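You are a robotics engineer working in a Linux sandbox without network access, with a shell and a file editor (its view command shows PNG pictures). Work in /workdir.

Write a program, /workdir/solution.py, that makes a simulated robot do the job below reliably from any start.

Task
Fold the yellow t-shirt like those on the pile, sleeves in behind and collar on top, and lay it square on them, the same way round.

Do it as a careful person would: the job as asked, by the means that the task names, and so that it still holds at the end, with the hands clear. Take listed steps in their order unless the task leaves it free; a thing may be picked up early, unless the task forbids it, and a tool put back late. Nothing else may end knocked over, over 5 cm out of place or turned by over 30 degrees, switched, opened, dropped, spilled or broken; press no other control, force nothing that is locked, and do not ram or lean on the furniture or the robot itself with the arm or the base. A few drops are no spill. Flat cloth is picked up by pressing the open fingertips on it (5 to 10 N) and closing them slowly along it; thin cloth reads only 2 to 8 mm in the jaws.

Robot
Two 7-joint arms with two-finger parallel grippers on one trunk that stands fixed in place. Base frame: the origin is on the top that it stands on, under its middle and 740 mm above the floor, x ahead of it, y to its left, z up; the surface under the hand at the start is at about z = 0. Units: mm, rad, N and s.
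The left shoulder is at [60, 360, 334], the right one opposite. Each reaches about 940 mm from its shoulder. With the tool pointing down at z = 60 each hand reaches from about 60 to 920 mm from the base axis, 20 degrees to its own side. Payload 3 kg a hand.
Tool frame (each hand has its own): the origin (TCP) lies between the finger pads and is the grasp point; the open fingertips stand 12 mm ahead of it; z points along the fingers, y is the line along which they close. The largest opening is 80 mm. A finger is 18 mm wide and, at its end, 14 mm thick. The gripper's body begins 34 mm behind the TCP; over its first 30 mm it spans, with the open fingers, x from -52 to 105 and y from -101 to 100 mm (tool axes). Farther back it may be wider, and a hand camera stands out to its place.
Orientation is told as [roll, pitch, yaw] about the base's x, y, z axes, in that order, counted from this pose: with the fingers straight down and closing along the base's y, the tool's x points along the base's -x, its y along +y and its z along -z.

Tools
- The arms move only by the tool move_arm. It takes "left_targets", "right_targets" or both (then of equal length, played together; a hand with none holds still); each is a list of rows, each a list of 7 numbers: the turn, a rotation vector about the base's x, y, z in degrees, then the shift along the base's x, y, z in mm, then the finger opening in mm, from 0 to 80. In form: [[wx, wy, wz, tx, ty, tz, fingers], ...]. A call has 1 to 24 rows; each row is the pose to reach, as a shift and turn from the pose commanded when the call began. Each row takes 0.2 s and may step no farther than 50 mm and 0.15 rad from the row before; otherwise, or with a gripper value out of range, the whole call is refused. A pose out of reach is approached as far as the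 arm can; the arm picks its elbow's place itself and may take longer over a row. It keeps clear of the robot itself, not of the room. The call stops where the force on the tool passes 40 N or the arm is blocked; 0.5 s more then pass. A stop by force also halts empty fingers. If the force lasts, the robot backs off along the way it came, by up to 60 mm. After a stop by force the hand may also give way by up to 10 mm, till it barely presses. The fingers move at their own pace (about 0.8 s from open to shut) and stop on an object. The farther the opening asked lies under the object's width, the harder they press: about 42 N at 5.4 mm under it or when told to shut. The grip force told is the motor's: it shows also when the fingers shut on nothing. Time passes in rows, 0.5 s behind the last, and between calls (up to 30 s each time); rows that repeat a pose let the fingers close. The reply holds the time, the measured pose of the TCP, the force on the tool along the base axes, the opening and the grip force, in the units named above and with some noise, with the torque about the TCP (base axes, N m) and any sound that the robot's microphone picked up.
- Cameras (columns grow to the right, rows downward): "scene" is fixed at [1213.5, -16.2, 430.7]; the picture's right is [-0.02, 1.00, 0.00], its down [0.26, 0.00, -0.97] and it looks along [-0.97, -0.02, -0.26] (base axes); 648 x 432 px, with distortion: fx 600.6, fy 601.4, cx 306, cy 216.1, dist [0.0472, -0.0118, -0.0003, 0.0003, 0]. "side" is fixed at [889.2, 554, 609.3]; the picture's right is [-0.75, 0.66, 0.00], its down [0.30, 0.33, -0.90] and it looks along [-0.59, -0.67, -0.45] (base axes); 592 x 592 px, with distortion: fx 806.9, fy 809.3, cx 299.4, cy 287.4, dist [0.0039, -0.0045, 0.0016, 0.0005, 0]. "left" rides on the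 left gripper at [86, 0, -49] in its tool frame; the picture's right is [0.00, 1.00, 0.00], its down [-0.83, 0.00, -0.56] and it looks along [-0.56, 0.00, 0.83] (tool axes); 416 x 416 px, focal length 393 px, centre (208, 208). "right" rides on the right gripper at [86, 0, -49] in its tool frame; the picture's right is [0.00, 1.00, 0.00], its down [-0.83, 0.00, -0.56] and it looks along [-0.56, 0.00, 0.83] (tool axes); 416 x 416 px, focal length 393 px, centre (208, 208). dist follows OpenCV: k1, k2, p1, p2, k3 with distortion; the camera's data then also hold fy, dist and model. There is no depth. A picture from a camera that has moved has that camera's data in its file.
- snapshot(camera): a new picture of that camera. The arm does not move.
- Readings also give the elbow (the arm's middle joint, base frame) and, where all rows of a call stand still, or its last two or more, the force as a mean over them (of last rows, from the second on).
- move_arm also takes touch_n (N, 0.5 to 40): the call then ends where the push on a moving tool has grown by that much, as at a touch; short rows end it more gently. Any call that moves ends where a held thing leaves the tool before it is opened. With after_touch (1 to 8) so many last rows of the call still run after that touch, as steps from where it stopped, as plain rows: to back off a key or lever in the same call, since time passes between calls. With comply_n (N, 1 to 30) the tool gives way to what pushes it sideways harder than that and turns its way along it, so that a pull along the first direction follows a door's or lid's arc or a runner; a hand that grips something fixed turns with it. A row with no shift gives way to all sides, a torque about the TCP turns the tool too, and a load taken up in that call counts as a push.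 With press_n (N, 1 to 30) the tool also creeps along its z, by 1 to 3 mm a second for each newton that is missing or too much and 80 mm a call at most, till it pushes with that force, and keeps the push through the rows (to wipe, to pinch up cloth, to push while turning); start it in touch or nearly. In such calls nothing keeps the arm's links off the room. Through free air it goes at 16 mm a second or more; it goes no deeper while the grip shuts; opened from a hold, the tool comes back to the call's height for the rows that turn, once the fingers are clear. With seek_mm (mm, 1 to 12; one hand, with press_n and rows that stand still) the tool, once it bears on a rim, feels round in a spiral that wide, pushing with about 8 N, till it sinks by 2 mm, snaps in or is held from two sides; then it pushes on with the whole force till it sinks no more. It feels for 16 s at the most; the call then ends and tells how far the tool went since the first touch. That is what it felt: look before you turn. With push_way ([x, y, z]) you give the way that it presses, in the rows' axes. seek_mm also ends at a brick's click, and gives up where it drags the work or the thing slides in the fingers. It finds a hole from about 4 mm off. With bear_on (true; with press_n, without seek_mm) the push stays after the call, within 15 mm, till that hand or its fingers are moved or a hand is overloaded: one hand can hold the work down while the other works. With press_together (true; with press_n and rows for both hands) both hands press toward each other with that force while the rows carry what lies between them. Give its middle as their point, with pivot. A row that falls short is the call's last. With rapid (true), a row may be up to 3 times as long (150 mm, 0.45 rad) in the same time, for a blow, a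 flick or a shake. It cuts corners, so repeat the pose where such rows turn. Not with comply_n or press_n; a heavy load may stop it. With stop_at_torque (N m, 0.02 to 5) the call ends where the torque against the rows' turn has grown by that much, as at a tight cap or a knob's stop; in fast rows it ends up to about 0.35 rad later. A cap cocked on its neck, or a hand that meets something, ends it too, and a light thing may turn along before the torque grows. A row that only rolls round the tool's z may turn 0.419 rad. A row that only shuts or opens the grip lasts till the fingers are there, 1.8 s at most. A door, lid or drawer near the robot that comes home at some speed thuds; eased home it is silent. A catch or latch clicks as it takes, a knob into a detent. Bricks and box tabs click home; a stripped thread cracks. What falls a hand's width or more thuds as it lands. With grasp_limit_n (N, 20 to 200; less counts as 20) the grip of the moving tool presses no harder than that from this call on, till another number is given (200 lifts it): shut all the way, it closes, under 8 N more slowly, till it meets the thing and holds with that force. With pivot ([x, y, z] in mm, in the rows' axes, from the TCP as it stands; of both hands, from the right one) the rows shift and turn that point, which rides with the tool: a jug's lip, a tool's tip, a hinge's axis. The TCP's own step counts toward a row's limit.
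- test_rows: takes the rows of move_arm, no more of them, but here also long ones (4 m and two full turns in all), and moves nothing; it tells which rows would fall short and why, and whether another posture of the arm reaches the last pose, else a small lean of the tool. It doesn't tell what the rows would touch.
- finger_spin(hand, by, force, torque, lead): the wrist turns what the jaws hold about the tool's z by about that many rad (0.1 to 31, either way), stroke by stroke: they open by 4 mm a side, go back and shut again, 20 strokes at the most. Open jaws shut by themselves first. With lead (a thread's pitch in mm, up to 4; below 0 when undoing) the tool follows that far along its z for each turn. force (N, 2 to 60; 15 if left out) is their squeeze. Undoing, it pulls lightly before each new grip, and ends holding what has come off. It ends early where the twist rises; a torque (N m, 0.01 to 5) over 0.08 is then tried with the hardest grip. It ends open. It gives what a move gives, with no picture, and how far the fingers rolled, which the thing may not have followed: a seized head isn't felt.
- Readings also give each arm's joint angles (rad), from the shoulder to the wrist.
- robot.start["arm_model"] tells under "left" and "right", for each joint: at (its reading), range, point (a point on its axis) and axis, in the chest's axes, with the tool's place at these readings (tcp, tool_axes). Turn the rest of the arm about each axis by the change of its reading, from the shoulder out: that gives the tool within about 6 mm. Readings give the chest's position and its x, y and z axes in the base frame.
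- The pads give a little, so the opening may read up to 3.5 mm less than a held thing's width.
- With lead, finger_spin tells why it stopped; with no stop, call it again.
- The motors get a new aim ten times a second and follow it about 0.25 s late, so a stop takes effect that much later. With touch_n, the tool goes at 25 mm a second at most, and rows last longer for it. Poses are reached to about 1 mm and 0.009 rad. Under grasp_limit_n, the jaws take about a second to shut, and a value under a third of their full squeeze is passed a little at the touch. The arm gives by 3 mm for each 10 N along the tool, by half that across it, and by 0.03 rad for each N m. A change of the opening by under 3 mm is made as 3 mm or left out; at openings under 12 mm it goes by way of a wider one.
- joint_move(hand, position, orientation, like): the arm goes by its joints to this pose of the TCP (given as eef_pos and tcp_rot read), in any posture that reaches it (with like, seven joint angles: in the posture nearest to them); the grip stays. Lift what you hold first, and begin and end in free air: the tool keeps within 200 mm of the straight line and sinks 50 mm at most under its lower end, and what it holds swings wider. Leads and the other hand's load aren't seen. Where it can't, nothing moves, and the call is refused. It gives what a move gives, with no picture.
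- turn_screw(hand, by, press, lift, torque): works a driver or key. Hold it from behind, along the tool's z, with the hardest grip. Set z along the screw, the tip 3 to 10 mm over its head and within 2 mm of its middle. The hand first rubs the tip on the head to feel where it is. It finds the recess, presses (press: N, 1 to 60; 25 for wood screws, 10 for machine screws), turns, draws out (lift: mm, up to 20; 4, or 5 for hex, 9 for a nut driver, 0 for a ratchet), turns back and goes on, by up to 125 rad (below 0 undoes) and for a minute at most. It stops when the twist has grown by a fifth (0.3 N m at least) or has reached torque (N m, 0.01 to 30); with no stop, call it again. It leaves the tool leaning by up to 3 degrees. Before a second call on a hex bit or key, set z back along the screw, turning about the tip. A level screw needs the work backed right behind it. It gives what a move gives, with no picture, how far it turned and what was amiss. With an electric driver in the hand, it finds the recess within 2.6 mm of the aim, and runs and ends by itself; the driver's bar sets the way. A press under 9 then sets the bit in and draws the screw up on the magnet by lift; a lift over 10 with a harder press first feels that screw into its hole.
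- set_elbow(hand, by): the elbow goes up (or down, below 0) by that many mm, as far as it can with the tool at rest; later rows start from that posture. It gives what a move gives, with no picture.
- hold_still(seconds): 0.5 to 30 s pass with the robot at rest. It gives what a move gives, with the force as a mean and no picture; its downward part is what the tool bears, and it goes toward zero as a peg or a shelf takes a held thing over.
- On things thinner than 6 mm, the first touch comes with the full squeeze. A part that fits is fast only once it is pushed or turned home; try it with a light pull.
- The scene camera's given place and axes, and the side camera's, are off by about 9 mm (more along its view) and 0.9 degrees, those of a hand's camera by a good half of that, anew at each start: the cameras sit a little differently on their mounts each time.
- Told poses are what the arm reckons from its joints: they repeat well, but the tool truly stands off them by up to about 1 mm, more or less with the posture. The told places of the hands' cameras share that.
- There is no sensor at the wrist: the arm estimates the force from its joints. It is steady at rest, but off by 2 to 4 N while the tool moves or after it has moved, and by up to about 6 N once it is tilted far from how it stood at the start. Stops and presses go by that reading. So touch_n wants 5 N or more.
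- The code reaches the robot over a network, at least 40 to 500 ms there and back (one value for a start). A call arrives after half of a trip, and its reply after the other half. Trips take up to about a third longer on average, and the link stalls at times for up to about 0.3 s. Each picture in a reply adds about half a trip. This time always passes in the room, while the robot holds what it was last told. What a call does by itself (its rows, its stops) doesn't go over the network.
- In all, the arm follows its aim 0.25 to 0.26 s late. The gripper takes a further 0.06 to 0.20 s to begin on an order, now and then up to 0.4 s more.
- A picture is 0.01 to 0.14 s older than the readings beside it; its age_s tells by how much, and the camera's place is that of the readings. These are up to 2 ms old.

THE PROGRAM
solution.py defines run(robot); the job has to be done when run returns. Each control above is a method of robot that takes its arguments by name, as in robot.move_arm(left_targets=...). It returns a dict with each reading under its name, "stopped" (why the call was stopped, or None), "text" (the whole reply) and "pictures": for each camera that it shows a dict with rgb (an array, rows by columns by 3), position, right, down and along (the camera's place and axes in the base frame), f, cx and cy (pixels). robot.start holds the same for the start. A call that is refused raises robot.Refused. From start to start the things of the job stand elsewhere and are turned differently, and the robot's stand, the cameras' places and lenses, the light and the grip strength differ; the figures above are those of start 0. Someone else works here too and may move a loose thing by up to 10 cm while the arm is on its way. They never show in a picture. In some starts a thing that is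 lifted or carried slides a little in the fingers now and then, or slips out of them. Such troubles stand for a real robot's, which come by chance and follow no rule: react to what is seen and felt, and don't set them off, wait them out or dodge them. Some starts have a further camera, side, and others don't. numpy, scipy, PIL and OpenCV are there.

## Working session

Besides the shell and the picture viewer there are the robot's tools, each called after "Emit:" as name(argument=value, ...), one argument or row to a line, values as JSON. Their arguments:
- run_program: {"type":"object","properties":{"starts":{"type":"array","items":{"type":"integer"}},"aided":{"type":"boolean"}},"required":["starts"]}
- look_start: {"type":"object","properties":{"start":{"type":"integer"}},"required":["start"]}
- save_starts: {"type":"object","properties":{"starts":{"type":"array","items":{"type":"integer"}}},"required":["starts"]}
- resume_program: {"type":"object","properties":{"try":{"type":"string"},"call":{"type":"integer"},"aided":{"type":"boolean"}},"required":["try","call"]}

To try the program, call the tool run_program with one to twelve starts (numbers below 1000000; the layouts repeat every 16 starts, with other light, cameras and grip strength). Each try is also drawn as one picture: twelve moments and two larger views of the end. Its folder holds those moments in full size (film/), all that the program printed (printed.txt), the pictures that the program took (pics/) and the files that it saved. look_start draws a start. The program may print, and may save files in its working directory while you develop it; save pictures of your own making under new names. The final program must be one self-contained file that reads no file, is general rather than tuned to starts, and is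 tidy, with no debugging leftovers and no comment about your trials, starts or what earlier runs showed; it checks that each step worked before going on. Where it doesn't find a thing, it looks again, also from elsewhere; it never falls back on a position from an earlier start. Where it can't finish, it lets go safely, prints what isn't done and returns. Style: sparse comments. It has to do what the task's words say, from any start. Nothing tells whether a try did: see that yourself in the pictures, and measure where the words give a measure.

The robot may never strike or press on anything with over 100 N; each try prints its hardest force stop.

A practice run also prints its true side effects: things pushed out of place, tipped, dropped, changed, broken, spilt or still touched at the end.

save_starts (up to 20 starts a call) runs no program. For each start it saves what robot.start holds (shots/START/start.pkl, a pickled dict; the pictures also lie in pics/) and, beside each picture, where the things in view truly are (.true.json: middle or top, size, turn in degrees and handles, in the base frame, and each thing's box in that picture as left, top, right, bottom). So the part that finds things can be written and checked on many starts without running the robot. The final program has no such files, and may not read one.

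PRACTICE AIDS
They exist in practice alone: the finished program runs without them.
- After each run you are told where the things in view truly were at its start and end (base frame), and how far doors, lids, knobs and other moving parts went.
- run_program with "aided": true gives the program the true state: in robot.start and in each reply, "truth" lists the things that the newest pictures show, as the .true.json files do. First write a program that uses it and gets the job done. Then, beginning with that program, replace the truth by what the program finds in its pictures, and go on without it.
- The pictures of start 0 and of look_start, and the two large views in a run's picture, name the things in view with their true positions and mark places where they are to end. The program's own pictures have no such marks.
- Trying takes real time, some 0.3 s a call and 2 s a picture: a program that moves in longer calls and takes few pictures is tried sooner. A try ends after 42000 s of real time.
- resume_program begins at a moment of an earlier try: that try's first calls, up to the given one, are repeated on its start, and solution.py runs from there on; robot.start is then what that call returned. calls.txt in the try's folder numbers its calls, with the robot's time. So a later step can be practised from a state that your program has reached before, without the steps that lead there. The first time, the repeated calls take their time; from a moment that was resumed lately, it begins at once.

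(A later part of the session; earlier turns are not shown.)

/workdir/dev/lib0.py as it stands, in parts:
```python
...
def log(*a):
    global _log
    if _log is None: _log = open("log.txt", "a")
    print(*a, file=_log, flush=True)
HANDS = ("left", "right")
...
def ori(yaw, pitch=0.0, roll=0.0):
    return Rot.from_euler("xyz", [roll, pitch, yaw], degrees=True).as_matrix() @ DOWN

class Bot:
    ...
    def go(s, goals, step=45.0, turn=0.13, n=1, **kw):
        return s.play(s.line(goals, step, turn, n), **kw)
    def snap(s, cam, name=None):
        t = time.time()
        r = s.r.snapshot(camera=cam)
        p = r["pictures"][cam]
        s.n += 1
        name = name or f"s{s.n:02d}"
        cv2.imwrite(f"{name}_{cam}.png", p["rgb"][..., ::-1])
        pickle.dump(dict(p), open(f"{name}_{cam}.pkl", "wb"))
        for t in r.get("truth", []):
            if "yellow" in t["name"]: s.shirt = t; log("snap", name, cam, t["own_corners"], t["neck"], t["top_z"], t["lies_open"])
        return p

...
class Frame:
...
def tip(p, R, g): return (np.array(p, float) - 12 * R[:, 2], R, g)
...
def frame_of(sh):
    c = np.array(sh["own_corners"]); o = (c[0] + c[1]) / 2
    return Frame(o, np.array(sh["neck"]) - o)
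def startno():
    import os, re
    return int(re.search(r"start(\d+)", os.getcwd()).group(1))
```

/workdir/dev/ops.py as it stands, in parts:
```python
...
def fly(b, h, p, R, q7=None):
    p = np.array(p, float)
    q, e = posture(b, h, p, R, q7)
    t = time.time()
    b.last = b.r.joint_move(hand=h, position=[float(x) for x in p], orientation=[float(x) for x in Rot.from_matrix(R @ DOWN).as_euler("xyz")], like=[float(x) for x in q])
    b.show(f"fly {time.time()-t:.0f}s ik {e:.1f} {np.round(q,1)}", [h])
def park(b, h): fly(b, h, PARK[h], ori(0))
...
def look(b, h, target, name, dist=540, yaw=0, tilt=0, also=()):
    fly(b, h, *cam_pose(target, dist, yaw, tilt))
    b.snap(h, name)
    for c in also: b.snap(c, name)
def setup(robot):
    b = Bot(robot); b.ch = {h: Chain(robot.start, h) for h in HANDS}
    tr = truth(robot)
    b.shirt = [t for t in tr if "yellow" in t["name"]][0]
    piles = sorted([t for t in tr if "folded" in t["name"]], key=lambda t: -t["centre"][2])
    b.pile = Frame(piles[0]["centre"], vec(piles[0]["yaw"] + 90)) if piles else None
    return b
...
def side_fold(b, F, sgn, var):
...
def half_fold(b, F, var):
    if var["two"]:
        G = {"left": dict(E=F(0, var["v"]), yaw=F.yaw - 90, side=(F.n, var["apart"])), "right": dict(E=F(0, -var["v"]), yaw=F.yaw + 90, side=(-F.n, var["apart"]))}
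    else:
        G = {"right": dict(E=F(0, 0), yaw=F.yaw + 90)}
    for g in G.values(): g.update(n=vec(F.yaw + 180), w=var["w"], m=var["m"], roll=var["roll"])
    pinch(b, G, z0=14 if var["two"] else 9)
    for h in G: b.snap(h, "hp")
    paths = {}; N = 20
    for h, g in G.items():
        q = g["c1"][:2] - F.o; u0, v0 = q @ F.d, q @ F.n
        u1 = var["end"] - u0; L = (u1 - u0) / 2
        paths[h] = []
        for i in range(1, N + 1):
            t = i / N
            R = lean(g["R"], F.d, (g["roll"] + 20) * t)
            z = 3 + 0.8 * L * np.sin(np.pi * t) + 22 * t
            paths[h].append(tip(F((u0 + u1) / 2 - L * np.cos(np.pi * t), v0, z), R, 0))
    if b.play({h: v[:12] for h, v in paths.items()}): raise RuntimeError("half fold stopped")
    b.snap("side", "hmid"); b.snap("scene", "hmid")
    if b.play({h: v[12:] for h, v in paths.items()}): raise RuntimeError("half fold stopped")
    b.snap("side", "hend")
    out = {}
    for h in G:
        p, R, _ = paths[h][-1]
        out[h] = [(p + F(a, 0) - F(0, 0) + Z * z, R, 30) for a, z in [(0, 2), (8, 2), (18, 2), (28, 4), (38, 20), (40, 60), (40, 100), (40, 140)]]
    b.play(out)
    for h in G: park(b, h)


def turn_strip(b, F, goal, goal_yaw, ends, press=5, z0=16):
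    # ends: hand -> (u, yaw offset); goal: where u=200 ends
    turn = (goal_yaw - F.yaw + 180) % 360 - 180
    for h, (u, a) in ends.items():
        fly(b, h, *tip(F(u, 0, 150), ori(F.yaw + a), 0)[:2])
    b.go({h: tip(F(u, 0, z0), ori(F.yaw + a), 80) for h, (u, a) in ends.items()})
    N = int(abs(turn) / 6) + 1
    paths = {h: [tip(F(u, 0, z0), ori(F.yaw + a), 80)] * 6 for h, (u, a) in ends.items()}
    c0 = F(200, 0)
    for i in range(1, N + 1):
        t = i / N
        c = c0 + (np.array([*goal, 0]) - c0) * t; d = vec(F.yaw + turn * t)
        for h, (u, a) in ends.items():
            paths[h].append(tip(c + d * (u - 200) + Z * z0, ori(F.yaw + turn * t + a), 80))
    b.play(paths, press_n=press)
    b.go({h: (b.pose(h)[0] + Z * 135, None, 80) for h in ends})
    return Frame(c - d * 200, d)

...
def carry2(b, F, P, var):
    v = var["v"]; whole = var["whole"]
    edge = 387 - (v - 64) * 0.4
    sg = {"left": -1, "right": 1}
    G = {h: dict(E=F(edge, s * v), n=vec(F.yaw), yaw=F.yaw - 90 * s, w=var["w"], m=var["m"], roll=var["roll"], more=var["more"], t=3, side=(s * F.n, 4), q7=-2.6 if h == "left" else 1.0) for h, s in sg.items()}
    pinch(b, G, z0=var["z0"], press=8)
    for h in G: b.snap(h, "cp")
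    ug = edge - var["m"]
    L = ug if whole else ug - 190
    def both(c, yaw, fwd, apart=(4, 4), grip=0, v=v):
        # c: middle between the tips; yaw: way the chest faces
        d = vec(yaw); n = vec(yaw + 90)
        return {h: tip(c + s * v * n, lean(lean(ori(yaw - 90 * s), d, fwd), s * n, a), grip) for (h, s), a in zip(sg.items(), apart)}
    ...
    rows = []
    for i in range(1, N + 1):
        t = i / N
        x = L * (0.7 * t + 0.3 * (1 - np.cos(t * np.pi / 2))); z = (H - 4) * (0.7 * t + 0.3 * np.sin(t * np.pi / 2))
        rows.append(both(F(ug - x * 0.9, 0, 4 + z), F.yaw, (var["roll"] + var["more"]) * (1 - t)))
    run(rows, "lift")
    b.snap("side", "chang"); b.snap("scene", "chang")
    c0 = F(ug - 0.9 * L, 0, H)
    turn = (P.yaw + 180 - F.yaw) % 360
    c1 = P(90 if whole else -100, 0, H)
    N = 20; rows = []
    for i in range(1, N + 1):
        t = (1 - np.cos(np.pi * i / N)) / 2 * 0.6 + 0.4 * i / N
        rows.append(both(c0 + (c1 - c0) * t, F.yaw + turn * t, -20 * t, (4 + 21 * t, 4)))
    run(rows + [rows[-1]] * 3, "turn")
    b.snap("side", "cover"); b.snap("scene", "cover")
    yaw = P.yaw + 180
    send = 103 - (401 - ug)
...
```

```bash
cd /workdir && for d in runs/007_*; do echo == $d; tail -n 25 $d/log.txt | cut -c1-260; ls $d; done; cat dev/geo.py; cat m.py; nproc; free -g
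```

```text
== runs/007_start22
     l [429.7, 400.0, 339.9] [ 0.  0. -0.] F [0.3, 0.1, -0.7] op 30.4 0.1 q [-0.1 -0.6 -0.   2.6 -0.   1.1 -0.1]
snap f2 side [[240.0, -46.0, 14.0], [223.0, 1.0, 15.0], [535.0, -12.0, 5.0], [510.0, 89.0, 10.0]] [601.0, 58.0, 2.0] 31.0 0.53
fly 2s ik 0.0 [ 1.1 -0.1  0.   2.8 -0.   0.5  0.8] t=51.4
     r [249.3, -21.2, 161.6] [ 0.  0. 13.] F [0.6, -1.2, -1.3] op 30.2 0.1 q [ 1.  -0.1  0.1  2.8  0.   0.5  0.8]
fly 2s ik 0.0 [ 0.6  0.4 -0.   2.1  0.   0.7  0.8] t=53.9
     l [562.1, 48.8, 162.0] [ 0. -0. 13.] F [-0.1, 0.1, 0.6] op 30.4 0.0 q [ 0.6  0.4  0.   2.1 -0.   0.7  0.8]
play 3 rows 3s {} err {'r': 1, 'l': 1} t=55.2
     r [250.3, -21.2, 28.1] [-0.  0. 13.] F [1.4, -2.0, -1.8] op 79.5 0.1 q [ 1.   0.3  0.   2.7 -0.1  0.1  0.9]
     l [562.8, 49.1, 28.9] [ 0.  0. 13.] F [-1.7, -1.6, 0.3] op 79.9 0.0 q [ 0.6  0.6  0.   2.  -0.   0.5  0.8]
play 19 rows 54s {'press_n': 5} err {'r': 11, 'l': 11} t=59.8
     r [429.3, -174.4, 17.0] [-0. -0. 90.] F [-2.7, -2.6, 4.8] op 79.5 0.1 q [ 0.1  0.4  0.3  2.6 -0.7  0.2 -0.6]
     l [429.4, 146.0, 16.7] [-0.  1. 90.] F [3.8, -1.2, 7.6] op 79.9 0.1 q [ 0.8  0.4 -0.2  2.6  0.5  0.2  1.7]
play 3 rows 29s {} err {'r': 3, 'l': 3} t=62.3
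     r [429.6, -174.7, 149.3] [ 0. -1. 90.] F [0.8, -3.0, -3.6] op 79.5 0.1 q [-0.3 -0.1  0.8  2.7  0.1  0.5 -1.2]
     l [428.1, 145.9, 149.5] [-0.  1. 90.] F [-1.1, -0.4, -0.4] op 79.9 0.1 q [ 2.2  0.5 -1.5  2.6  0.9  0.7  1.5]
fly 2s ik 0.0 [-0.1 -0.6  0.   2.6  0.   1.1 -0.1] t=64.7
     r [429.7, -400.0, 340.3] [-0. -0.  0.] F [1.1, -2.4, -0.5] op 79.5 0.0 q [-0.1 -0.6 -0.   2.6 -0.   1.1 -0.1]
fly 2s ik 0.0 [0.5 0.3 0.1 1.3 0.3 2.  0.6] t=68.2
     l [473.0, 0.7, 451.6] [-0. 34.  0.] F [0.1, -1.2, -0.5] op 79.9 0.1 q [0.5 0.3 0.1 1.3 0.3 2.  0.6]
snap f2 left [[452.0, -189.0, 14.0], [402.0, -194.0, 16.0], [484.0, 107.0, 5.0], [380.0, 105.0, 10.0]] [429.0, 187.0, 2.0] 28.0 0.52
fly 2s ik 0.0 [-0.1 -0.6  0.   2.6  0.   1.1 -0.1] t=71.4
     l [429.7, 400.4, 340.4] [0. 0. 0.] F [0.9, -1.4, 0.4] op 79.9 0.0 q [-0.1 -0.6 -0.   2.6 -0.   1.1 -0.1]
strip [ 430. -200.] 90.0 [ 427.  -191.5] [429. 187.]
fly 3s ik 0.0 [ 0.4  0.1  0.   2.5  0.1  0.7 -2.9] t=76.0
     l [495.9, 181.0, 161.7] [  3.  -4. 180.] F [-0.9, 0.9, 1.0] op 79.9 0.2 q [ 0.3  0.1  0.1  2.5  0.1  0.6 -2.9]
calls.txt
f1_side.pkl
f1_side.png
f2_left.pkl
f2_left.png
f2_side.pkl
f2_side.png
film
film.png
log.txt
pics
printed.txt
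solution.py
== runs/007_start38
     l [429.5, 400.1, 340.7] [-0.  0.  0.] F [-0.2, -2.3, 0.3] op 29.9 0.0 q [-0.1 -0.6 -0.   2.6  0.   1.1 -0.1]
snap f2 side [[240.0, -46.0, 15.0], [222.0, 4.0, 18.0], [533.0, -15.0, 9.0], [510.0, 90.0, 11.0]] [598.0, 60.0, 2.0] 29.0 0.53
fly 2s ik 0.0 [ 1.1 -0.2  0.   2.8 -0.   0.5  0.8] t=54.6
     r [246.9, -22.5, 162.1] [-0.  0. 13.] F [1.2, -1.4, -1.3] op 30.3 0.0 q [ 1.  -0.2  0.   2.8  0.   0.5  0.8]
fly 2s ik 0.0 [ 0.6  0.3 -0.   2.1  0.   0.7  0.8] t=57.1
     l [559.5, 50.5, 161.2] [ 0. -0. 13.] F [0.9, -2.4, -0.9] op 29.9 0.2 q [ 0.6  0.3 -0.   2.1 -0.   0.7  0.8]
play 3 rows 3s {} err {'r': 1, 'l': 1} t=58.5
     r [247.8, -22.6, 27.6] [ 0.  0. 13.] F [0.8, -1.4, -0.5] op 79.9 0.0 q [ 1.   0.3  0.   2.7 -0.1  0.1  0.9]
     l [558.5, 51.5, 28.3] [ 0. -0. 13.] F [0.6, -2.8, 0.8] op 79.9 0.0 q [ 0.6  0.6  0.   2.  -0.   0.5  0.8]
play 19 rows 55s {'press_n': 5} err {'r': 11, 'l': 12} t=63.0
     r [429.8, -174.3, 16.8] [ 0. -0. 90.] F [-1.1, 0.0, 4.1] op 79.9 0.0 q [ 0.1  0.4  0.3  2.6 -0.6  0.2 -0.6]
     l [431.3, 144.6, 16.5] [-0.  1. 90.] F [2.2, -2.2, 7.1] op 79.9 0.0 q [ 0.8  0.4 -0.2  2.6  0.5  0.2  1.7]
play 3 rows 28s {} err {'r': 2, 'l': 2} t=65.6
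     r [429.3, -174.6, 149.4] [ 0. -0. 90.] F [1.0, 0.4, -0.8] op 79.9 0.1 q [-0.3 -0.1  0.8  2.7  0.1  0.5 -1.2]
     l [429.8, 144.5, 149.6] [-0.  0. 90.] F [0.8, -1.4, -0.1] op 79.9 0.0 q [ 2.2  0.5 -1.5  2.6  0.9  0.7  1.5]
fly 2s ik 0.0 [-0.1 -0.6  0.   2.6  0.   1.1 -0.1] t=67.9
     r [429.7, -400.6, 340.3] [ 0.  0. -0.] F [1.0, -0.2, -1.1] op 79.9 0.1 q [-0.1 -0.6 -0.   2.6 -0.   1.1 -0.1]
fly 2s ik 0.0 [0.5 0.3 0.1 1.3 0.3 2.  0.6] t=71.4
     l [473.2, 0.6, 450.9] [-0. 34. -0.] F [1.4, -3.2, 0.2] op 79.9 0.1 q [0.5 0.3 0.1 1.3 0.3 2.  0.6]
snap f2 left [[453.0, -187.0, 15.0], [398.0, -197.0, 18.0], [489.0, 105.0, 8.0], [382.0, 107.0, 11.0]] [431.0, 185.0, 2.0] 29.0 0.53
fly 2s ik 0.0 [-0.1 -0.6  0.   2.6  0.   1.1 -0.1] t=74.7
     l [430.1, 400.2, 340.4] [0. 0. 0.] F [0.5, -1.7, 0.5] op 79.9 0.1 q [-0.1 -0.6 -0.   2.6 -0.   1.1 -0.1]
strip [ 430. -200.] 90.0 [ 425.5 -192. ] [431. 185.]
fly 3s ik 0.0 [ 0.4  0.1  0.   2.4  0.1  0.7 -2.9] t=79.3
     l [503.7, 165.3, 161.7] [  3.  -4. 179.] F [0.1, -2.0, 0.3] op 79.9 0.0 q [ 0.3  0.1  0.1  2.4  0.1  0.7 -2.8]
calls.txt
f1_side.pkl
f1_side.png
f2_left.pkl
f2_left.png
f2_side.pkl
f2_side.png
film
film.png
log.txt
pics
printed.txt
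solution.py
== runs/007_start54
     l [429.8, 400.6, 339.9] [-0. -0.  0.] F [0.1, -1.2, -0.5] op 29.7 0.1 q [-0.1 -0.6 -0.   2.6  0.   1.1 -0.1]
snap f2 side [[239.0, -47.0, 16.0], [226.0, 8.0, 18.0], [527.0, -24.0, 8.0], [514.0, 90.0, 12.0]] [600.0, 58.0, 2.0] 33.0 0.52
fly 2s ik 0.0 [ 1.1 -0.2  0.   2.8 -0.   0.5  0.8] t=54.1
     r [249.5, -23.0, 161.5] [ 0.  0. 13.] F [0.4, 0.3, 1.1] op 30.4 0.1 q [ 1.  -0.2  0.   2.8  0.   0.5  0.8]
fly 2s ik 0.0 [ 0.6  0.4 -0.   2.1  0.   0.7  0.8] t=56.5
     l [560.9, 48.8, 161.4] [ 0.  0. 13.] F [0.0, 0.2, 1.1] op 29.7 0.0 q [ 0.6  0.4  0.   2.1 -0.   0.7  0.8]
play 3 rows 4s {} err {'r': 0, 'l': 1} t=57.9
     r [249.6, -23.1, 28.1] [ 0. -0. 13.] F [-1.8, 1.4, 0.2] op 80.1 0.2 q [ 1.   0.3  0.   2.7 -0.1  0.1  0.9]
     l [561.1, 49.1, 28.6] [ 0.  0. 13.] F [0.3, -0.1, -0.3] op 80.1 0.0 q [ 0.6  0.6  0.   2.  -0.   0.5  0.8]
play 19 rows 65s {'press_n': 5} err {'r': 10, 'l': 12} t=62.5
     r [429.2, -175.2, 17.7] [ 0.  0. 90.] F [-1.9, 1.3, 4.8] op 80.1 0.0 q [ 0.1  0.4  0.3  2.6 -0.6  0.2 -0.6]
     l [430.6, 145.4, 16.5] [-0.  0. 90.] F [1.5, -0.5, 5.5] op 79.9 0.0 q [ 0.8  0.4 -0.2  2.6  0.5  0.2  1.8]
play 3 rows 24s {} err {'r': 1, 'l': 3} t=65.1
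     r [429.2, -175.6, 151.3] [ 0.  0. 90.] F [-0.2, 0.6, -0.4] op 80.1 0.1 q [-0.2 -0.1  0.7  2.7  0.1  0.5 -1.2]
     l [429.4, 145.3, 149.3] [-1.  0. 90.] F [0.3, -1.0, -0.5] op 80.1 0.1 q [ 2.2  0.5 -1.5  2.6  0.9  0.7  1.5]
fly 2s ik 0.0 [-0.1 -0.6  0.   2.6 -0.   1.1 -0.1] t=67.5
     r [429.7, -400.3, 339.9] [ 0.  0. -0.] F [0.3, 1.3, 0.2] op 80.1 0.1 q [-0.1 -0.6  0.   2.6  0.   1.1 -0.1]
fly 2s ik 0.0 [0.5 0.3 0.1 1.3 0.3 2.  0.6] t=71.1
     l [473.3, 0.1, 450.8] [ 0. 34. -0.] F [1.4, -1.7, -1.2] op 80.1 0.1 q [0.5 0.3 0.1 1.3 0.3 2.  0.6]
snap f2 left [[450.0, -192.0, 15.0], [392.0, -184.0, 14.0], [495.0, 97.0, 7.0], [380.0, 109.0, 12.0]] [431.0, 186.0, 2.0] 33.0 0.5
fly 2s ik 0.0 [-0.1 -0.6  0.   2.6  0.   1.1 -0.1] t=74.3
     l [429.4, 400.6, 339.8] [ 0. -0.  0.] F [-0.1, -0.3, -0.7] op 80.1 0.0 q [-0.1 -0.6 -0.   2.6 -0.   1.1 -0.1]
strip [ 430. -200.] 89.99999999999997 [ 421. -188.] [431. 186.]
fly 2s ik 0.0 [ 1.1  0.5 -0.1  1.9 -0.1  0.8  1.1] t=77.3
     l [354.3, -190.5, 162.1] [ 4. -3. -1.] F [-0.7, -0.4, -0.5] op 80.1 0.0 q [ 1.1  0.5 -0.   1.9 -0.1  0.8  1.1]
calls.txt
f1_side.pkl
f1_side.png
f2_left.pkl
f2_left.png
f2_side.pkl
f2_side.png
film
film.png
log.txt
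pics
printed.txt
solution.py
== runs/007_start6
     l [429.8, 400.2, 339.9] [-0. -0.  0.] F [1.5, -0.1, -0.3] op 29.8 0.0 q [-0.1 -0.6 -0.   2.6  0.   1.1 -0.1]
snap f2 side [[239.0, -44.0, 17.0], [227.0, 6.0, 19.0], [530.0, -17.0, 5.0], [511.0, 89.0, 11.0]] [601.0, 55.0, 2.0] 31.0 0.53
fly 2s ik 0.0 [ 1.1 -0.2  0.   2.8  0.   0.5  0.8] t=54.6
     r [250.4, -27.4, 161.7] [ 0.  0. 13.] F [0.8, -0.8, -0.1] op 30.0 0.0 q [ 1.  -0.2  0.   2.8  0.   0.5  0.8]
fly 2s ik 0.0 [ 0.6  0.4 -0.   2.1  0.   0.7  0.8] t=57.2
     l [562.0, 45.8, 161.6] [-0.  0. 13.] F [0.8, 1.2, -0.5] op 29.8 0.0 q [ 0.5  0.4  0.   2.1 -0.   0.7  0.8]
play 3 rows 4s {} err {'r': 1, 'l': 1} t=58.9
     r [251.1, -27.3, 28.3] [ 0.  0. 13.] F [0.8, -0.2, -0.2] op 80.0 0.1 q [ 1.   0.3  0.   2.7 -0.   0.1  0.9]
     l [562.1, 46.6, 28.7] [ 0. -0. 13.] F [1.6, -0.4, -0.1] op 79.8 0.0 q [ 0.5  0.6  0.   2.  -0.   0.5  0.8]
play 19 rows 54s {'press_n': 5} err {'r': 11, 'l': 11} t=63.5
     r [429.6, -175.6, 17.2] [ 0. -0. 90.] F [-0.6, 0.6, 4.8] op 80.0 0.0 q [ 0.1  0.4  0.3  2.6 -0.6  0.2 -0.6]
     l [430.9, 144.0, 16.9] [-0.  0. 90.] F [3.1, 0.5, 4.9] op 79.8 0.0 q [ 0.8  0.4 -0.2  2.6  0.4  0.2  1.8]
play 3 rows 30s {} err {'r': 1, 'l': 2} t=66.9
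     r [429.6, -175.3, 150.9] [-0. -0. 90.] F [-0.3, -0.4, 0.3] op 80.0 0.0 q [-0.3 -0.1  0.8  2.7  0.1  0.5 -1.2]
     l [430.3, 143.9, 149.7] [ 0. -0. 90.] F [2.1, 1.3, 0.0] op 79.8 0.1 q [ 2.1  0.5 -1.5  2.6  0.8  0.7  1.5]
fly 2s ik 0.0 [-0.1 -0.6  0.   2.6  0.   1.1 -0.1] t=69.5
     r [429.8, -400.0, 339.8] [ 0. -0. -0.] F [0.8, 0.0, -1.1] op 80.0 0.0 q [-0.1 -0.6 -0.   2.6 -0.   1.1 -0.1]
fly 3s ik 0.0 [0.5 0.3 0.1 1.3 0.3 2.  0.6] t=73.9
     l [474.1, -0.2, 451.1] [-0. 34.  0.] F [0.5, 1.0, -0.6] op 79.8 0.1 q [0.5 0.3 0.1 1.3 0.3 2.  0.6]
snap f2 left [[445.0, -193.0, 17.0], [394.0, -192.0, 13.0], [484.0, 99.0, 6.0], [375.0, 104.0, 11.0]] [429.0, 184.0, 2.0] 26.0 0.52
fly 2s ik 0.0 [-0.1 -0.6  0.   2.6 -0.   1.1 -0.1] t=77.5
     l [429.7, 399.9, 339.9] [-0.  0.  0.] F [2.0, 1.2, 0.5] op 79.8 0.1 q [-0.1 -0.6 -0.   2.6 -0.   1.1 -0.1]
strip [ 430. -200.] 90.0 [ 419.5 -192.5] [429. 184.]
fly 3s ik 0.0 [ 0.4  0.1  0.   2.4  0.1  0.7 -2.9] t=82.3
     l [499.2, 169.1, 161.6] [  3.  -4. 179.] F [0.3, 1.3, 1.6] op 79.8 0.1 q [ 0.3  0.1  0.1  2.4  0.1  0.7 -2.9]
calls.txt
f1_side.pkl
f1_side.png
f2_left.pkl
f2_left.png
f2_side.pkl
f2_side.png
film
film.png
log.txt
pics
printed.txt
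solution.py
== runs/007_start70
     l [429.9, 400.3, 340.5] [ 0. -0.  0.] F [1.1, 2.2, 1.0] op 30.4 0.0 q [-0.1 -0.6 -0.   2.6 -0.   1.1 -0.1]
snap f2 side [[239.0, -45.0, 18.0], [225.0, -1.0, 16.0], [531.0, -16.0, 8.0], [513.0, 90.0, 11.0]] [600.0, 57.0, 2.0] 35.0 0.53
fly 2s ik 0.0 [ 1.1 -0.2  0.   2.8  0.   0.5  0.8] t=54.6
     r [249.5, -23.9, 162.2] [-0. -0. 13.] F [0.1, -0.5, 1.3] op 30.0 0.1 q [ 1.  -0.2  0.   2.8  0.   0.5  0.8]
fly 2s ik 0.0 [ 0.6  0.4 -0.   2.1  0.   0.7  0.8] t=57.2
     l [560.6, 47.3, 161.5] [ 0. -0. 13.] F [-0.8, 0.7, 1.3] op 30.4 0.0 q [ 0.6  0.4  0.   2.1 -0.   0.7  0.8]
play 3 rows 7s {} err {'r': 1, 'l': 1} t=59.2
     r [249.0, -24.4, 27.5] [ 0.  0. 13.] F [-0.6, 0.8, 1.8] op 79.9 0.0 q [ 1.   0.3  0.   2.7 -0.   0.1  0.9]
     l [561.0, 49.0, 28.1] [-0.  0. 13.] F [1.8, 1.0, 2.3] op 79.9 0.1 q [0.5 0.6 0.  2.  0.  0.5 0.8]
play 19 rows 52s {'press_n': 5} err {'r': 12, 'l': 12} t=63.9
     r [430.2, -175.1, 15.8] [ 0.  0. 90.] F [-1.4, 1.7, 4.1] op 79.9 0.5 q [ 0.1  0.4  0.2  2.6 -0.6  0.2 -0.7]
     l [430.3, 144.6, 16.2] [-1.  0. 90.] F [2.7, 0.1, 6.0] op 79.9 0.4 q [ 0.8  0.4 -0.2  2.6  0.5  0.2  1.8]
play 3 rows 31s {} err {'r': 1, 'l': 2} t=67.3
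     r [430.1, -175.6, 150.4] [-0.  0. 90.] F [-1.0, -0.7, 1.7] op 79.9 0.2 q [-0.2 -0.1  0.7  2.7  0.1  0.5 -1.2]
     l [430.6, 144.3, 149.3] [ 0.  0. 90.] F [1.7, 1.2, 0.3] op 79.9 0.0 q [ 2.1  0.5 -1.5  2.6  0.9  0.7  1.5]
fly 2s ik 0.0 [-0.1 -0.6  0.   2.6  0.   1.1 -0.1] t=69.7
     r [429.7, -400.2, 340.3] [0. 0. 0.] F [0.1, 0.4, -0.3] op 79.9 0.1 q [-0.1 -0.6 -0.   2.6  0.   1.1 -0.1]
fly 3s ik 0.0 [0.5 0.3 0.1 1.3 0.3 2.  0.6] t=73.3
     l [474.0, -0.0, 451.4] [ 0. 34.  0.] F [3.1, 2.4, -1.1] op 79.9 0.1 q [0.5 0.3 0.1 1.3 0.3 2.  0.7]
snap f2 left [[375.0, -195.0, 18.0], [297.0, -141.0, 18.0], [526.0, 53.0, 8.0], [437.0, 119.0, 10.0]] [528.0, 154.0, 2.0] 30.0 0.54
fly 2s ik 0.0 [-0.1 -0.6  0.   2.6  0.   1.1 -0.1] t=77.6
     l [430.1, 399.6, 339.9] [-0. -0. -0.] F [1.0, 1.7, 1.0] op 79.9 0.1 q [-0.1 -0.6 -0.   2.6  0.   1.1 -0.1]
strip [ 430. -200.] 89.99999999999997 [ 336. -168.] [528. 154.]
fly 2s ik 0.0 [ 1.2  0.2 -0.1  2.2 -0.1  0.7  0.7] t=80.8
     l [277.3, -136.5, 161.8] [  4.  -3. -31.] F [1.0, 1.5, 0.5] op 79.9 0.1 q [ 1.2  0.2 -0.1  2.2 -0.1  0.7  0.7]
calls.txt
f1_side.pkl
f1_side.png
f2_left.pkl
f2_left.png
f2_side.pkl
f2_side.png
film
film.png
log.txt
pics
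printed.txt
solution.py
== runs/007_start86
     l [429.5, 400.3, 340.1] [-0. -0.  0.] F [-0.2, 0.3, 0.0] op 29.9 0.1 q [-0.1 -0.6 -0.   2.6  0.   1.1 -0.1]
snap f2 side [[243.0, -45.0, 14.0], [222.0, 3.0, 17.0], [531.0, -18.0, 9.0], [500.0, 93.0, 18.0]] [600.0, 61.0, 2.0] 25.0 0.53
fly 2s ik 0.0 [ 1.1 -0.1  0.   2.8  0.   0.5  0.8] t=49.9
     r [249.1, -21.1, 162.2] [ 0.  0. 13.] F [-0.3, -0.4, 0.0] op 29.9 0.1 q [ 1.  -0.2  0.   2.8  0.   0.5  0.8]
fly 1s ik 0.0 [ 0.6  0.3 -0.   2.1  0.   0.7  0.8] t=52.2
     l [561.0, 51.5, 162.2] [ 0.  0. 13.] F [-0.1, 0.8, -0.4] op 29.9 0.1 q [ 0.6  0.3  0.   2.1 -0.   0.7  0.8]
play 3 rows 3s {} err {'r': 0, 'l': 1} t=53.4
     r [249.8, -21.3, 28.2] [-0. -0. 13.] F [-0.9, 0.7, 0.1] op 80.1 0.1 q [ 1.   0.3  0.   2.7 -0.1  0.1  0.9]
     l [561.7, 51.5, 27.9] [ 0.  0. 13.] F [-1.9, 1.5, 1.4] op 80.1 0.2 q [ 0.5  0.6  0.   2.  -0.   0.5  0.8]
play 19 rows 56s {'press_n': 5} err {'r': 11, 'l': 11} t=57.9
     r [429.5, -174.3, 17.5] [-0.  0. 90.] F [-2.9, 0.2, 3.8] op 80.1 0.1 q [ 0.1  0.4  0.3  2.6 -0.6  0.2 -0.6]
     l [429.8, 146.2, 17.0] [-0.  0. 90.] F [0.1, -1.8, 5.1] op 79.9 0.1 q [ 0.8  0.4 -0.2  2.6  0.5  0.2  1.8]
play 3 rows 28s {} err {'r': 2, 'l': 3} t=60.5
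     r [429.7, -174.8, 150.5] [ 0.  0. 90.] F [-1.8, -0.1, -1.0] op 80.1 0.1 q [-0.3 -0.1  0.7  2.7  0.1  0.5 -1.2]
     l [428.9, 145.7, 149.2] [-0.  0. 90.] F [1.3, 0.3, -0.6] op 80.1 0.0 q [ 2.2  0.5 -1.5  2.6  0.9  0.7  1.5]
fly 2s ik 0.0 [-0.1 -0.6  0.   2.6  0.   1.1 -0.1] t=62.8
     r [429.6, -400.6, 340.0] [0. 0. 0.] F [0.0, 0.6, 0.3] op 80.1 0.0 q [-0.1 -0.6 -0.   2.6  0.   1.1 -0.1]
fly 2s ik 0.0 [0.5 0.3 0.1 1.3 0.3 2.  0.6] t=66.2
     l [473.3, 0.2, 451.5] [-0. 35.  0.] F [-0.6, -0.9, 2.1] op 80.1 0.0 q [0.5 0.3 0.1 1.3 0.3 2.  0.6]
snap f2 left [[451.0, -187.0, 13.0], [401.0, -194.0, 18.0], [495.0, 100.0, 9.0], [379.0, 98.0, 19.0]] [435.0, 186.0, 2.0] 23.0 0.52
fly 2s ik 0.0 [-0.1 -0.6  0.   2.6  0.   1.1 -0.1] t=69.3
     l [429.7, 400.6, 339.6] [0. 0. 0.] F [-0.5, -0.1, 1.4] op 80.1 0.1 q [-0.1 -0.6 -0.   2.6 -0.   1.1 -0.1]
strip [ 430. -200.] 90.0 [ 426.  -190.5] [435. 186.]
fly 3s ik 0.0 [ 0.4  0.1  0.   2.4  0.1  0.7 -2.8] t=73.8
     l [505.3, 164.2, 161.7] [  2.  -4. 178.] F [-1.0, -2.6, 0.6] op 80.1 0.0 q [ 0.3  0.1  0.1  2.4  0.1  0.7 -2.8]
calls.txt
f1_side.pkl
f1_side.png
f2_left.pkl
f2_left.png
f2_side.pkl
f2_side.png
film
film.png
log.txt
pics
printed.txt
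solution.py
import numpy as np, cv2, pickle
def project(p, P):
    d = np.asarray(P, float) - p["position"]
    x, y, z = d @ p["right"], d @ p["down"], d @ p["along"]
    z = np.where(z > 1, z, np.nan)
    x, y = x / z, y / z
    if "dist" in p:
        k1, k2, p1, p2, k3 = p["dist"][:5]
        r = x * x + y * y; r = np.where(r < 1.0, r, np.nan); g = 1 + r * (k1 + r * (k2 + r * k3))
        x, y = x * g + 2 * p1 * x * y + p2 * (r + 2 * x * x), y * g + p1 * (r + 2 * y * y) + 2 * p2 * x * y
    return np.stack([p["cx"] + p["f"] * x, p["cy"] + p.get("fy", p["f"]) * y], -1)
def ortho(p, o, d, ur, vr, z=0, s=1.0):
    # up = +u, left = +v
    d = np.array(d, float); d /= np.linalg.norm(d); n = np.array([-d[1], d[0]])
    U, V = np.meshgrid(np.arange(ur[1], ur[0], -s), np.arange(vr[1], vr[0], -s), indexing="ij")
    P = np.dstack([o[0] + U * d[0] + V * n[0], o[1] + U * d[1] + V * n[1], np.full(U.shape, float(z))])
    uv = np.nan_to_num(project(p, P), nan=-99).astype(np.float32) - 0.5
    return cv2.remap(p["rgb"], uv[..., 0], uv[..., 1], cv2.INTER_LINEAR)
def grid(im, ur, vr, s=1.0, step=100):
    im = im.copy(); o = im.copy()
    for u in range(-1000, 1001, step):
        r = int((ur[1] - u) / s); cv2.line(o, (0, r), (im.shape[1], r), (255, 255, 255), 1); cv2.putText(im, str(u), (2, r - 2), 0, 0.35, (255, 0, 255), 1)
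        c = int((vr[1] - u) / s); cv2.line(o, (c, 0), (c, im.shape[0]), (255, 255, 255), 1); cv2.putText(im, str(u), (c + 2, 10), 0, 0.35, (255, 0, 255), 1)
    return cv2.addWeighted(im, 0.75, o, 0.25, 0)
import sys,cv2,numpy as np,os
# usage: m.py out cols height files...
out,cols,h=sys.argv[1],int(sys.argv[2]),int(sys.argv[3])
ims=[]
for f in sys.argv[4:]:
    im=cv2.imread(f); w=int(im.shape[1]*h/im.shape[0]); im=cv2.resize(im,(w,h),interpolation=cv2.INTER_AREA if h<im.shape[0] else cv2.INTER_CUBIC)
    cv2.putText(im,os.path.basename(f)[:-4],(5,18),0,0.55,(255,0,255),2); ims.append(im)
rows=[np.hstack(ims[i:i+cols]) for i in range(0,len(ims),cols)]
W=max(r.shape[1] for r in rows)
cv2.imwrite(out,np.vstack([np.pad(r,((0,0),(0,W-r.shape[1]),(0,0))) for r in rows]))
2
               total        used        free      shared  buff/cache   available
Mem:               3           0           3           0           0           3
Swap:              0           0           0
```

```bash
cd /workdir && python3 m.py view/a.png 3 416 runs/007_start{6,22,38,54,70,86}/f2_left.png && python3 m.py view/b.png 2 500 start0/pics/000_scene.png start0/pics/000_side.png runs/007_start6/f2_side.png runs/007_start6/f1_side.png; cat runs/007_start6/printed.txt | tail -5
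```

```text
           ~~~~~~~~~~~~^^
Refused: it found no way there; nothing moved
```

View /workdir/view/a.png

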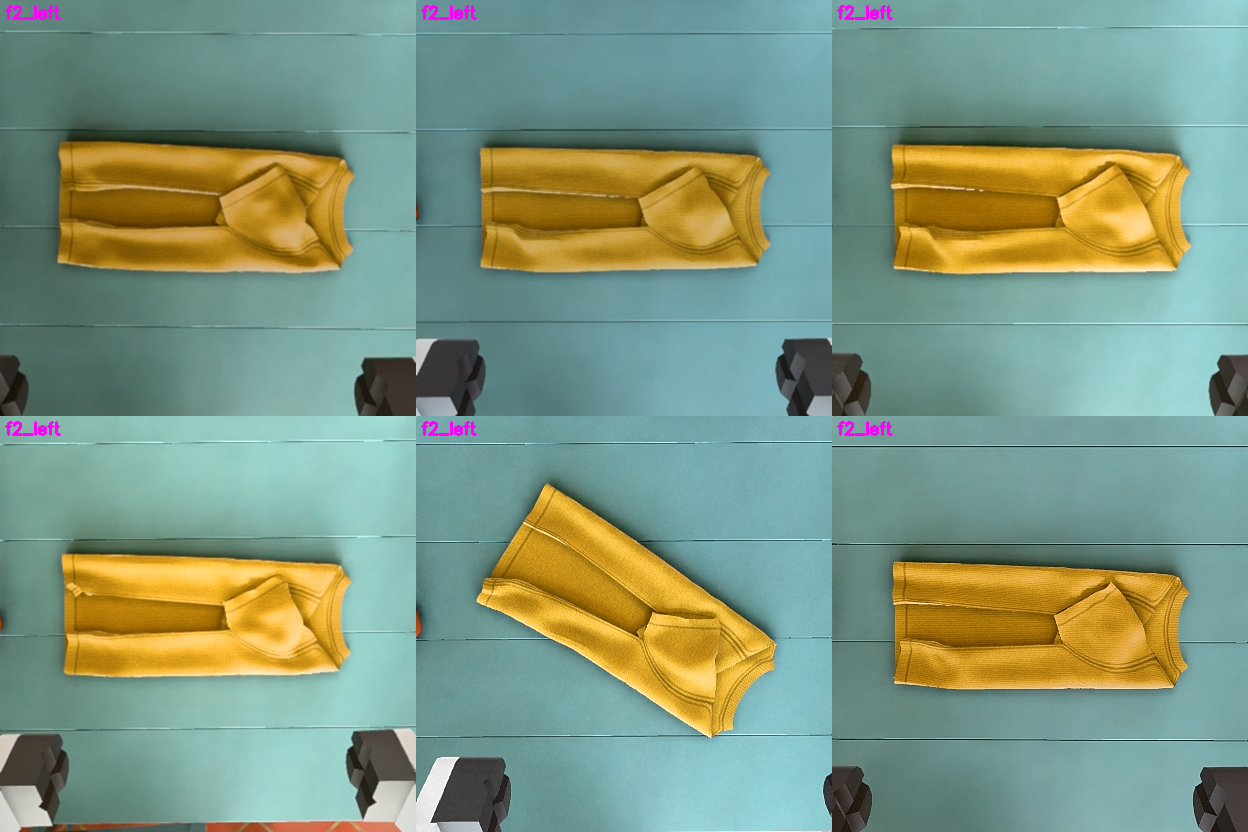

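View /workdir/view/b.png

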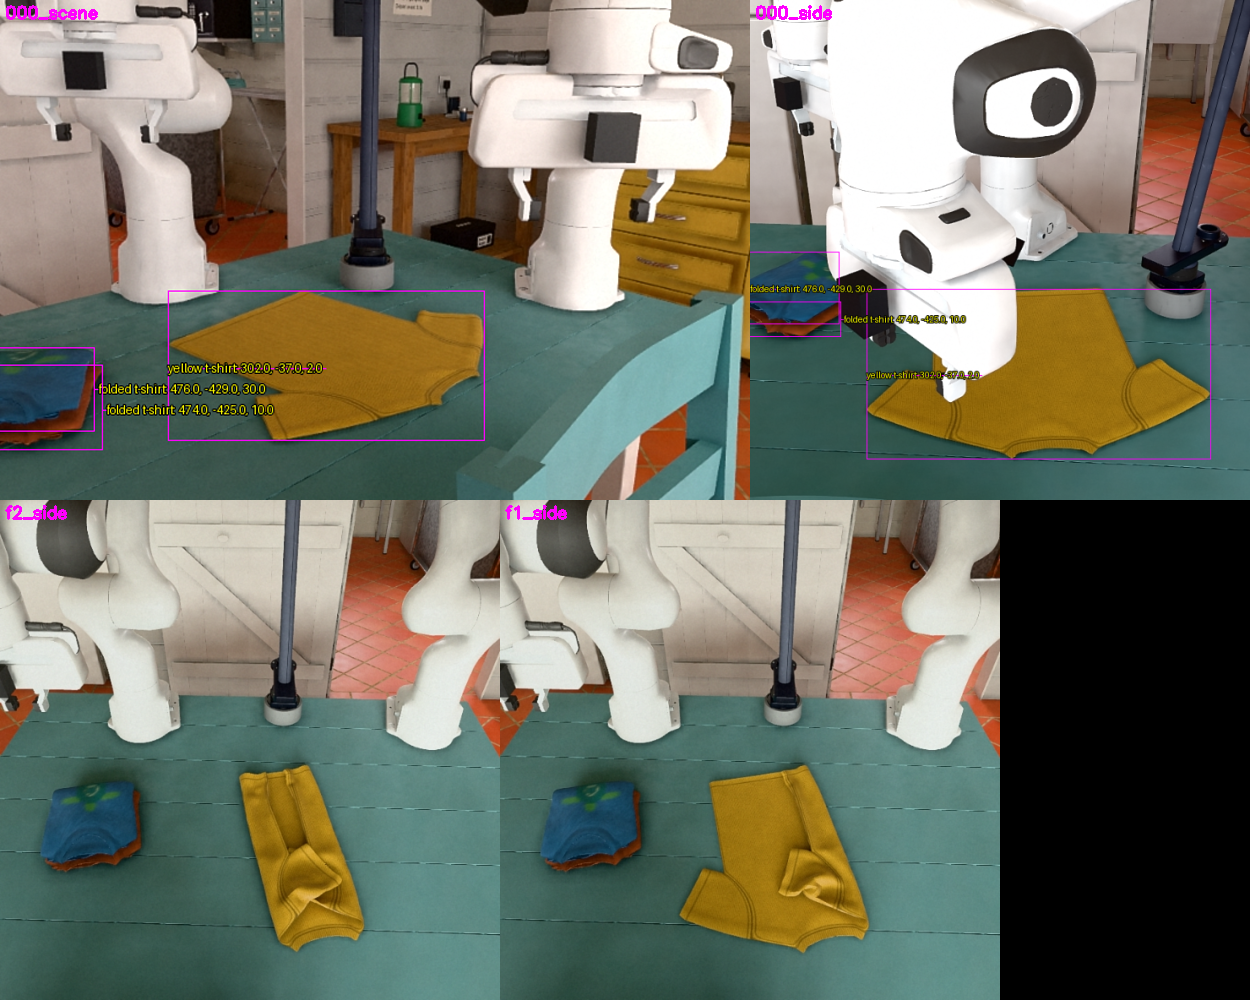

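```bash
cd /workdir && python3 - <<'E'
import re
s=open('dev/ops.py').read()
s=s.replace("def turn_strip(b, F, goal, goal_yaw, ends, press=5, z0=16):","def turn_strip(b, F, goal, goal_yaw, ends, press=6, z0=9):")
s=s.replace("""    turn = (goal_yaw - F.yaw + 180) % 360 - 180
    for h, (u, a) in ends.items():
        fly(b, h, *tip(F(u, 0, 150), ori(F.yaw + a), 0)[:2])""","""    turn = goal_yaw - F.yaw
    for h, (u, a) in ends.items():
        fly(b, h, *tip(F(u, 0, 150), ori(F.yaw + a), 0)[:2], -2.4 if h == "left" else 0.8)
    b.go({h: (None, None, 80) for h in ends})""")
s=s.replace("N = int(abs(turn) / 6) + 1","N = int(abs(turn) / 7) + 1")
s=s.replace(""", side=(s * F.n, 4), q7=-2.6 if h == "left" else 1.0)""",""", side=(s * F.n, var.get("apart", 4)))""")
s=s.replace("turn = (P.yaw + 180 - F.yaw) % 360\n","turn = (P.yaw - F.yaw) % 360 - 180\n")
s=s.replace("""        G = {"left": dict(E=F(0, var["v"]), yaw=F.yaw - 90, side=(F.n, var["apart"])), "right": dict(E=F(0, -var["v"]), yaw=F.yaw + 90, side=(-F.n, var["apart"]))}""",
"""        a, c = ("right", "left") if var.get("swap") else ("left", "right")
        G = {a: dict(E=F(0, var["v"]), yaw=F.yaw - 90, side=(F.n, var["apart"])), c: dict(E=F(0, -var["v"]), yaw=F.yaw + 90, side=(-F.n, var["apart"]))}""")
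open('dev/ops.py','w').write(s)
E
cat > dev/e5.py <<'E'

def run(robot):
    try: run2(robot)
    except Exception as e:
        import traceback; log(traceback.format_exc()); print("EXC", repr(e)[:200])
def run2(robot):
    b = setup(robot)
    F = frame_of(b.shirt)
    k = startno() // 16
    rel2 = [(6, 0, 0.7, 18), (14, -2, 0.35, 30), (22, -4, 0, 30), (34, -4, 0, 30), (46, -4, 0, 30), (58, -4, 0, 30), (66, 10, 0, 30), (66, 50, 0, 30), (66, 95, 0, 30), (66, 140, 0, 30)]
    S = dict(w=30, m=20, roll=3, h=18, rel=rel2)
    C = [dict(whole=1, v=70, w=50, m=38, roll=3, more=4, z0=10),
         dict(whole=1, v=66, w=42, m=28, roll=3, more=3, z0=10),
         dict(whole=1, v=72, w=60, m=48, roll=3, more=6, z0=10),
         dict(whole=0, v=70, w=58, m=42, roll=7, more=8, z0=18),
         dict(whole=0, v=70, w=70, m=54, roll=6, more=12, z0=18),
         dict(whole=1, v=70, w=36, m=38, roll=2, more=2, z0=10),
         dict(whole=1, v=72, w=38, m=26, roll=3, more=3, z0=10),
         dict(whole=0, v=68, w=50, m=34, roll=9, more=5, z0=18)][k]
    park(b, "left"); park(b, "right")
    side_fold(b, F, 1, S)
    b.snap("side", "f1")
    c = np.array(b.shirt["own_corners"])
    hem, sl = c[0][:2], c[3][:2]
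    ang = np.arctan2(*(sl - hem)[::-1]) - np.arctan2(-80, 306)
    d = np.array([np.cos(ang), np.sin(ang)])
    F = Frame(hem + 150 * np.array([-d[1], d[0]]), d)
    side_fold(b, F, -1, S)
    b.snap("side", "f2")
    F = Frame(np.array(b.shirt["neck"][:2]) - 385 * F.d, F.d)
    F = turn_strip(b, F, (430, 0), 185, {"right": (25, 0), "left": (345, 180)})
    park(b, "right")
    look(b, "left", F(200, 0), "f2", 540)
    park(b, "left")
    c = np.array(b.shirt["own_corners"]); hem = (c[0] + c[1])[:2] / 2; nk = np.array(b.shirt["neck"][:2])
    d = (nk - hem) / np.linalg.norm(nk - hem)
    log("strip", F.o, F.yaw, hem, nk)
    F = Frame(nk - 385 * d, d)
    if not C["whole"]:
        half_fold(b, F, dict(two=1, v=66, apart=3, w=40, m=28, roll=4, end=378, swap=1))
        b.go({h: (None, None, 80) for h in HANDS})
        look(b, "left", F(280, 0), "f3", 420)
        park(b, "left")
        F = Frame(np.array(b.shirt["neck"][:2]) - 385 * d, d)
    carry2(b, F, b.pile, C)
E
cat dev/lib0.py dev/kin.py dev/ops.py dev/e5.py > solution.py; python3 -c "import solution"
```

```text
(no output)
```

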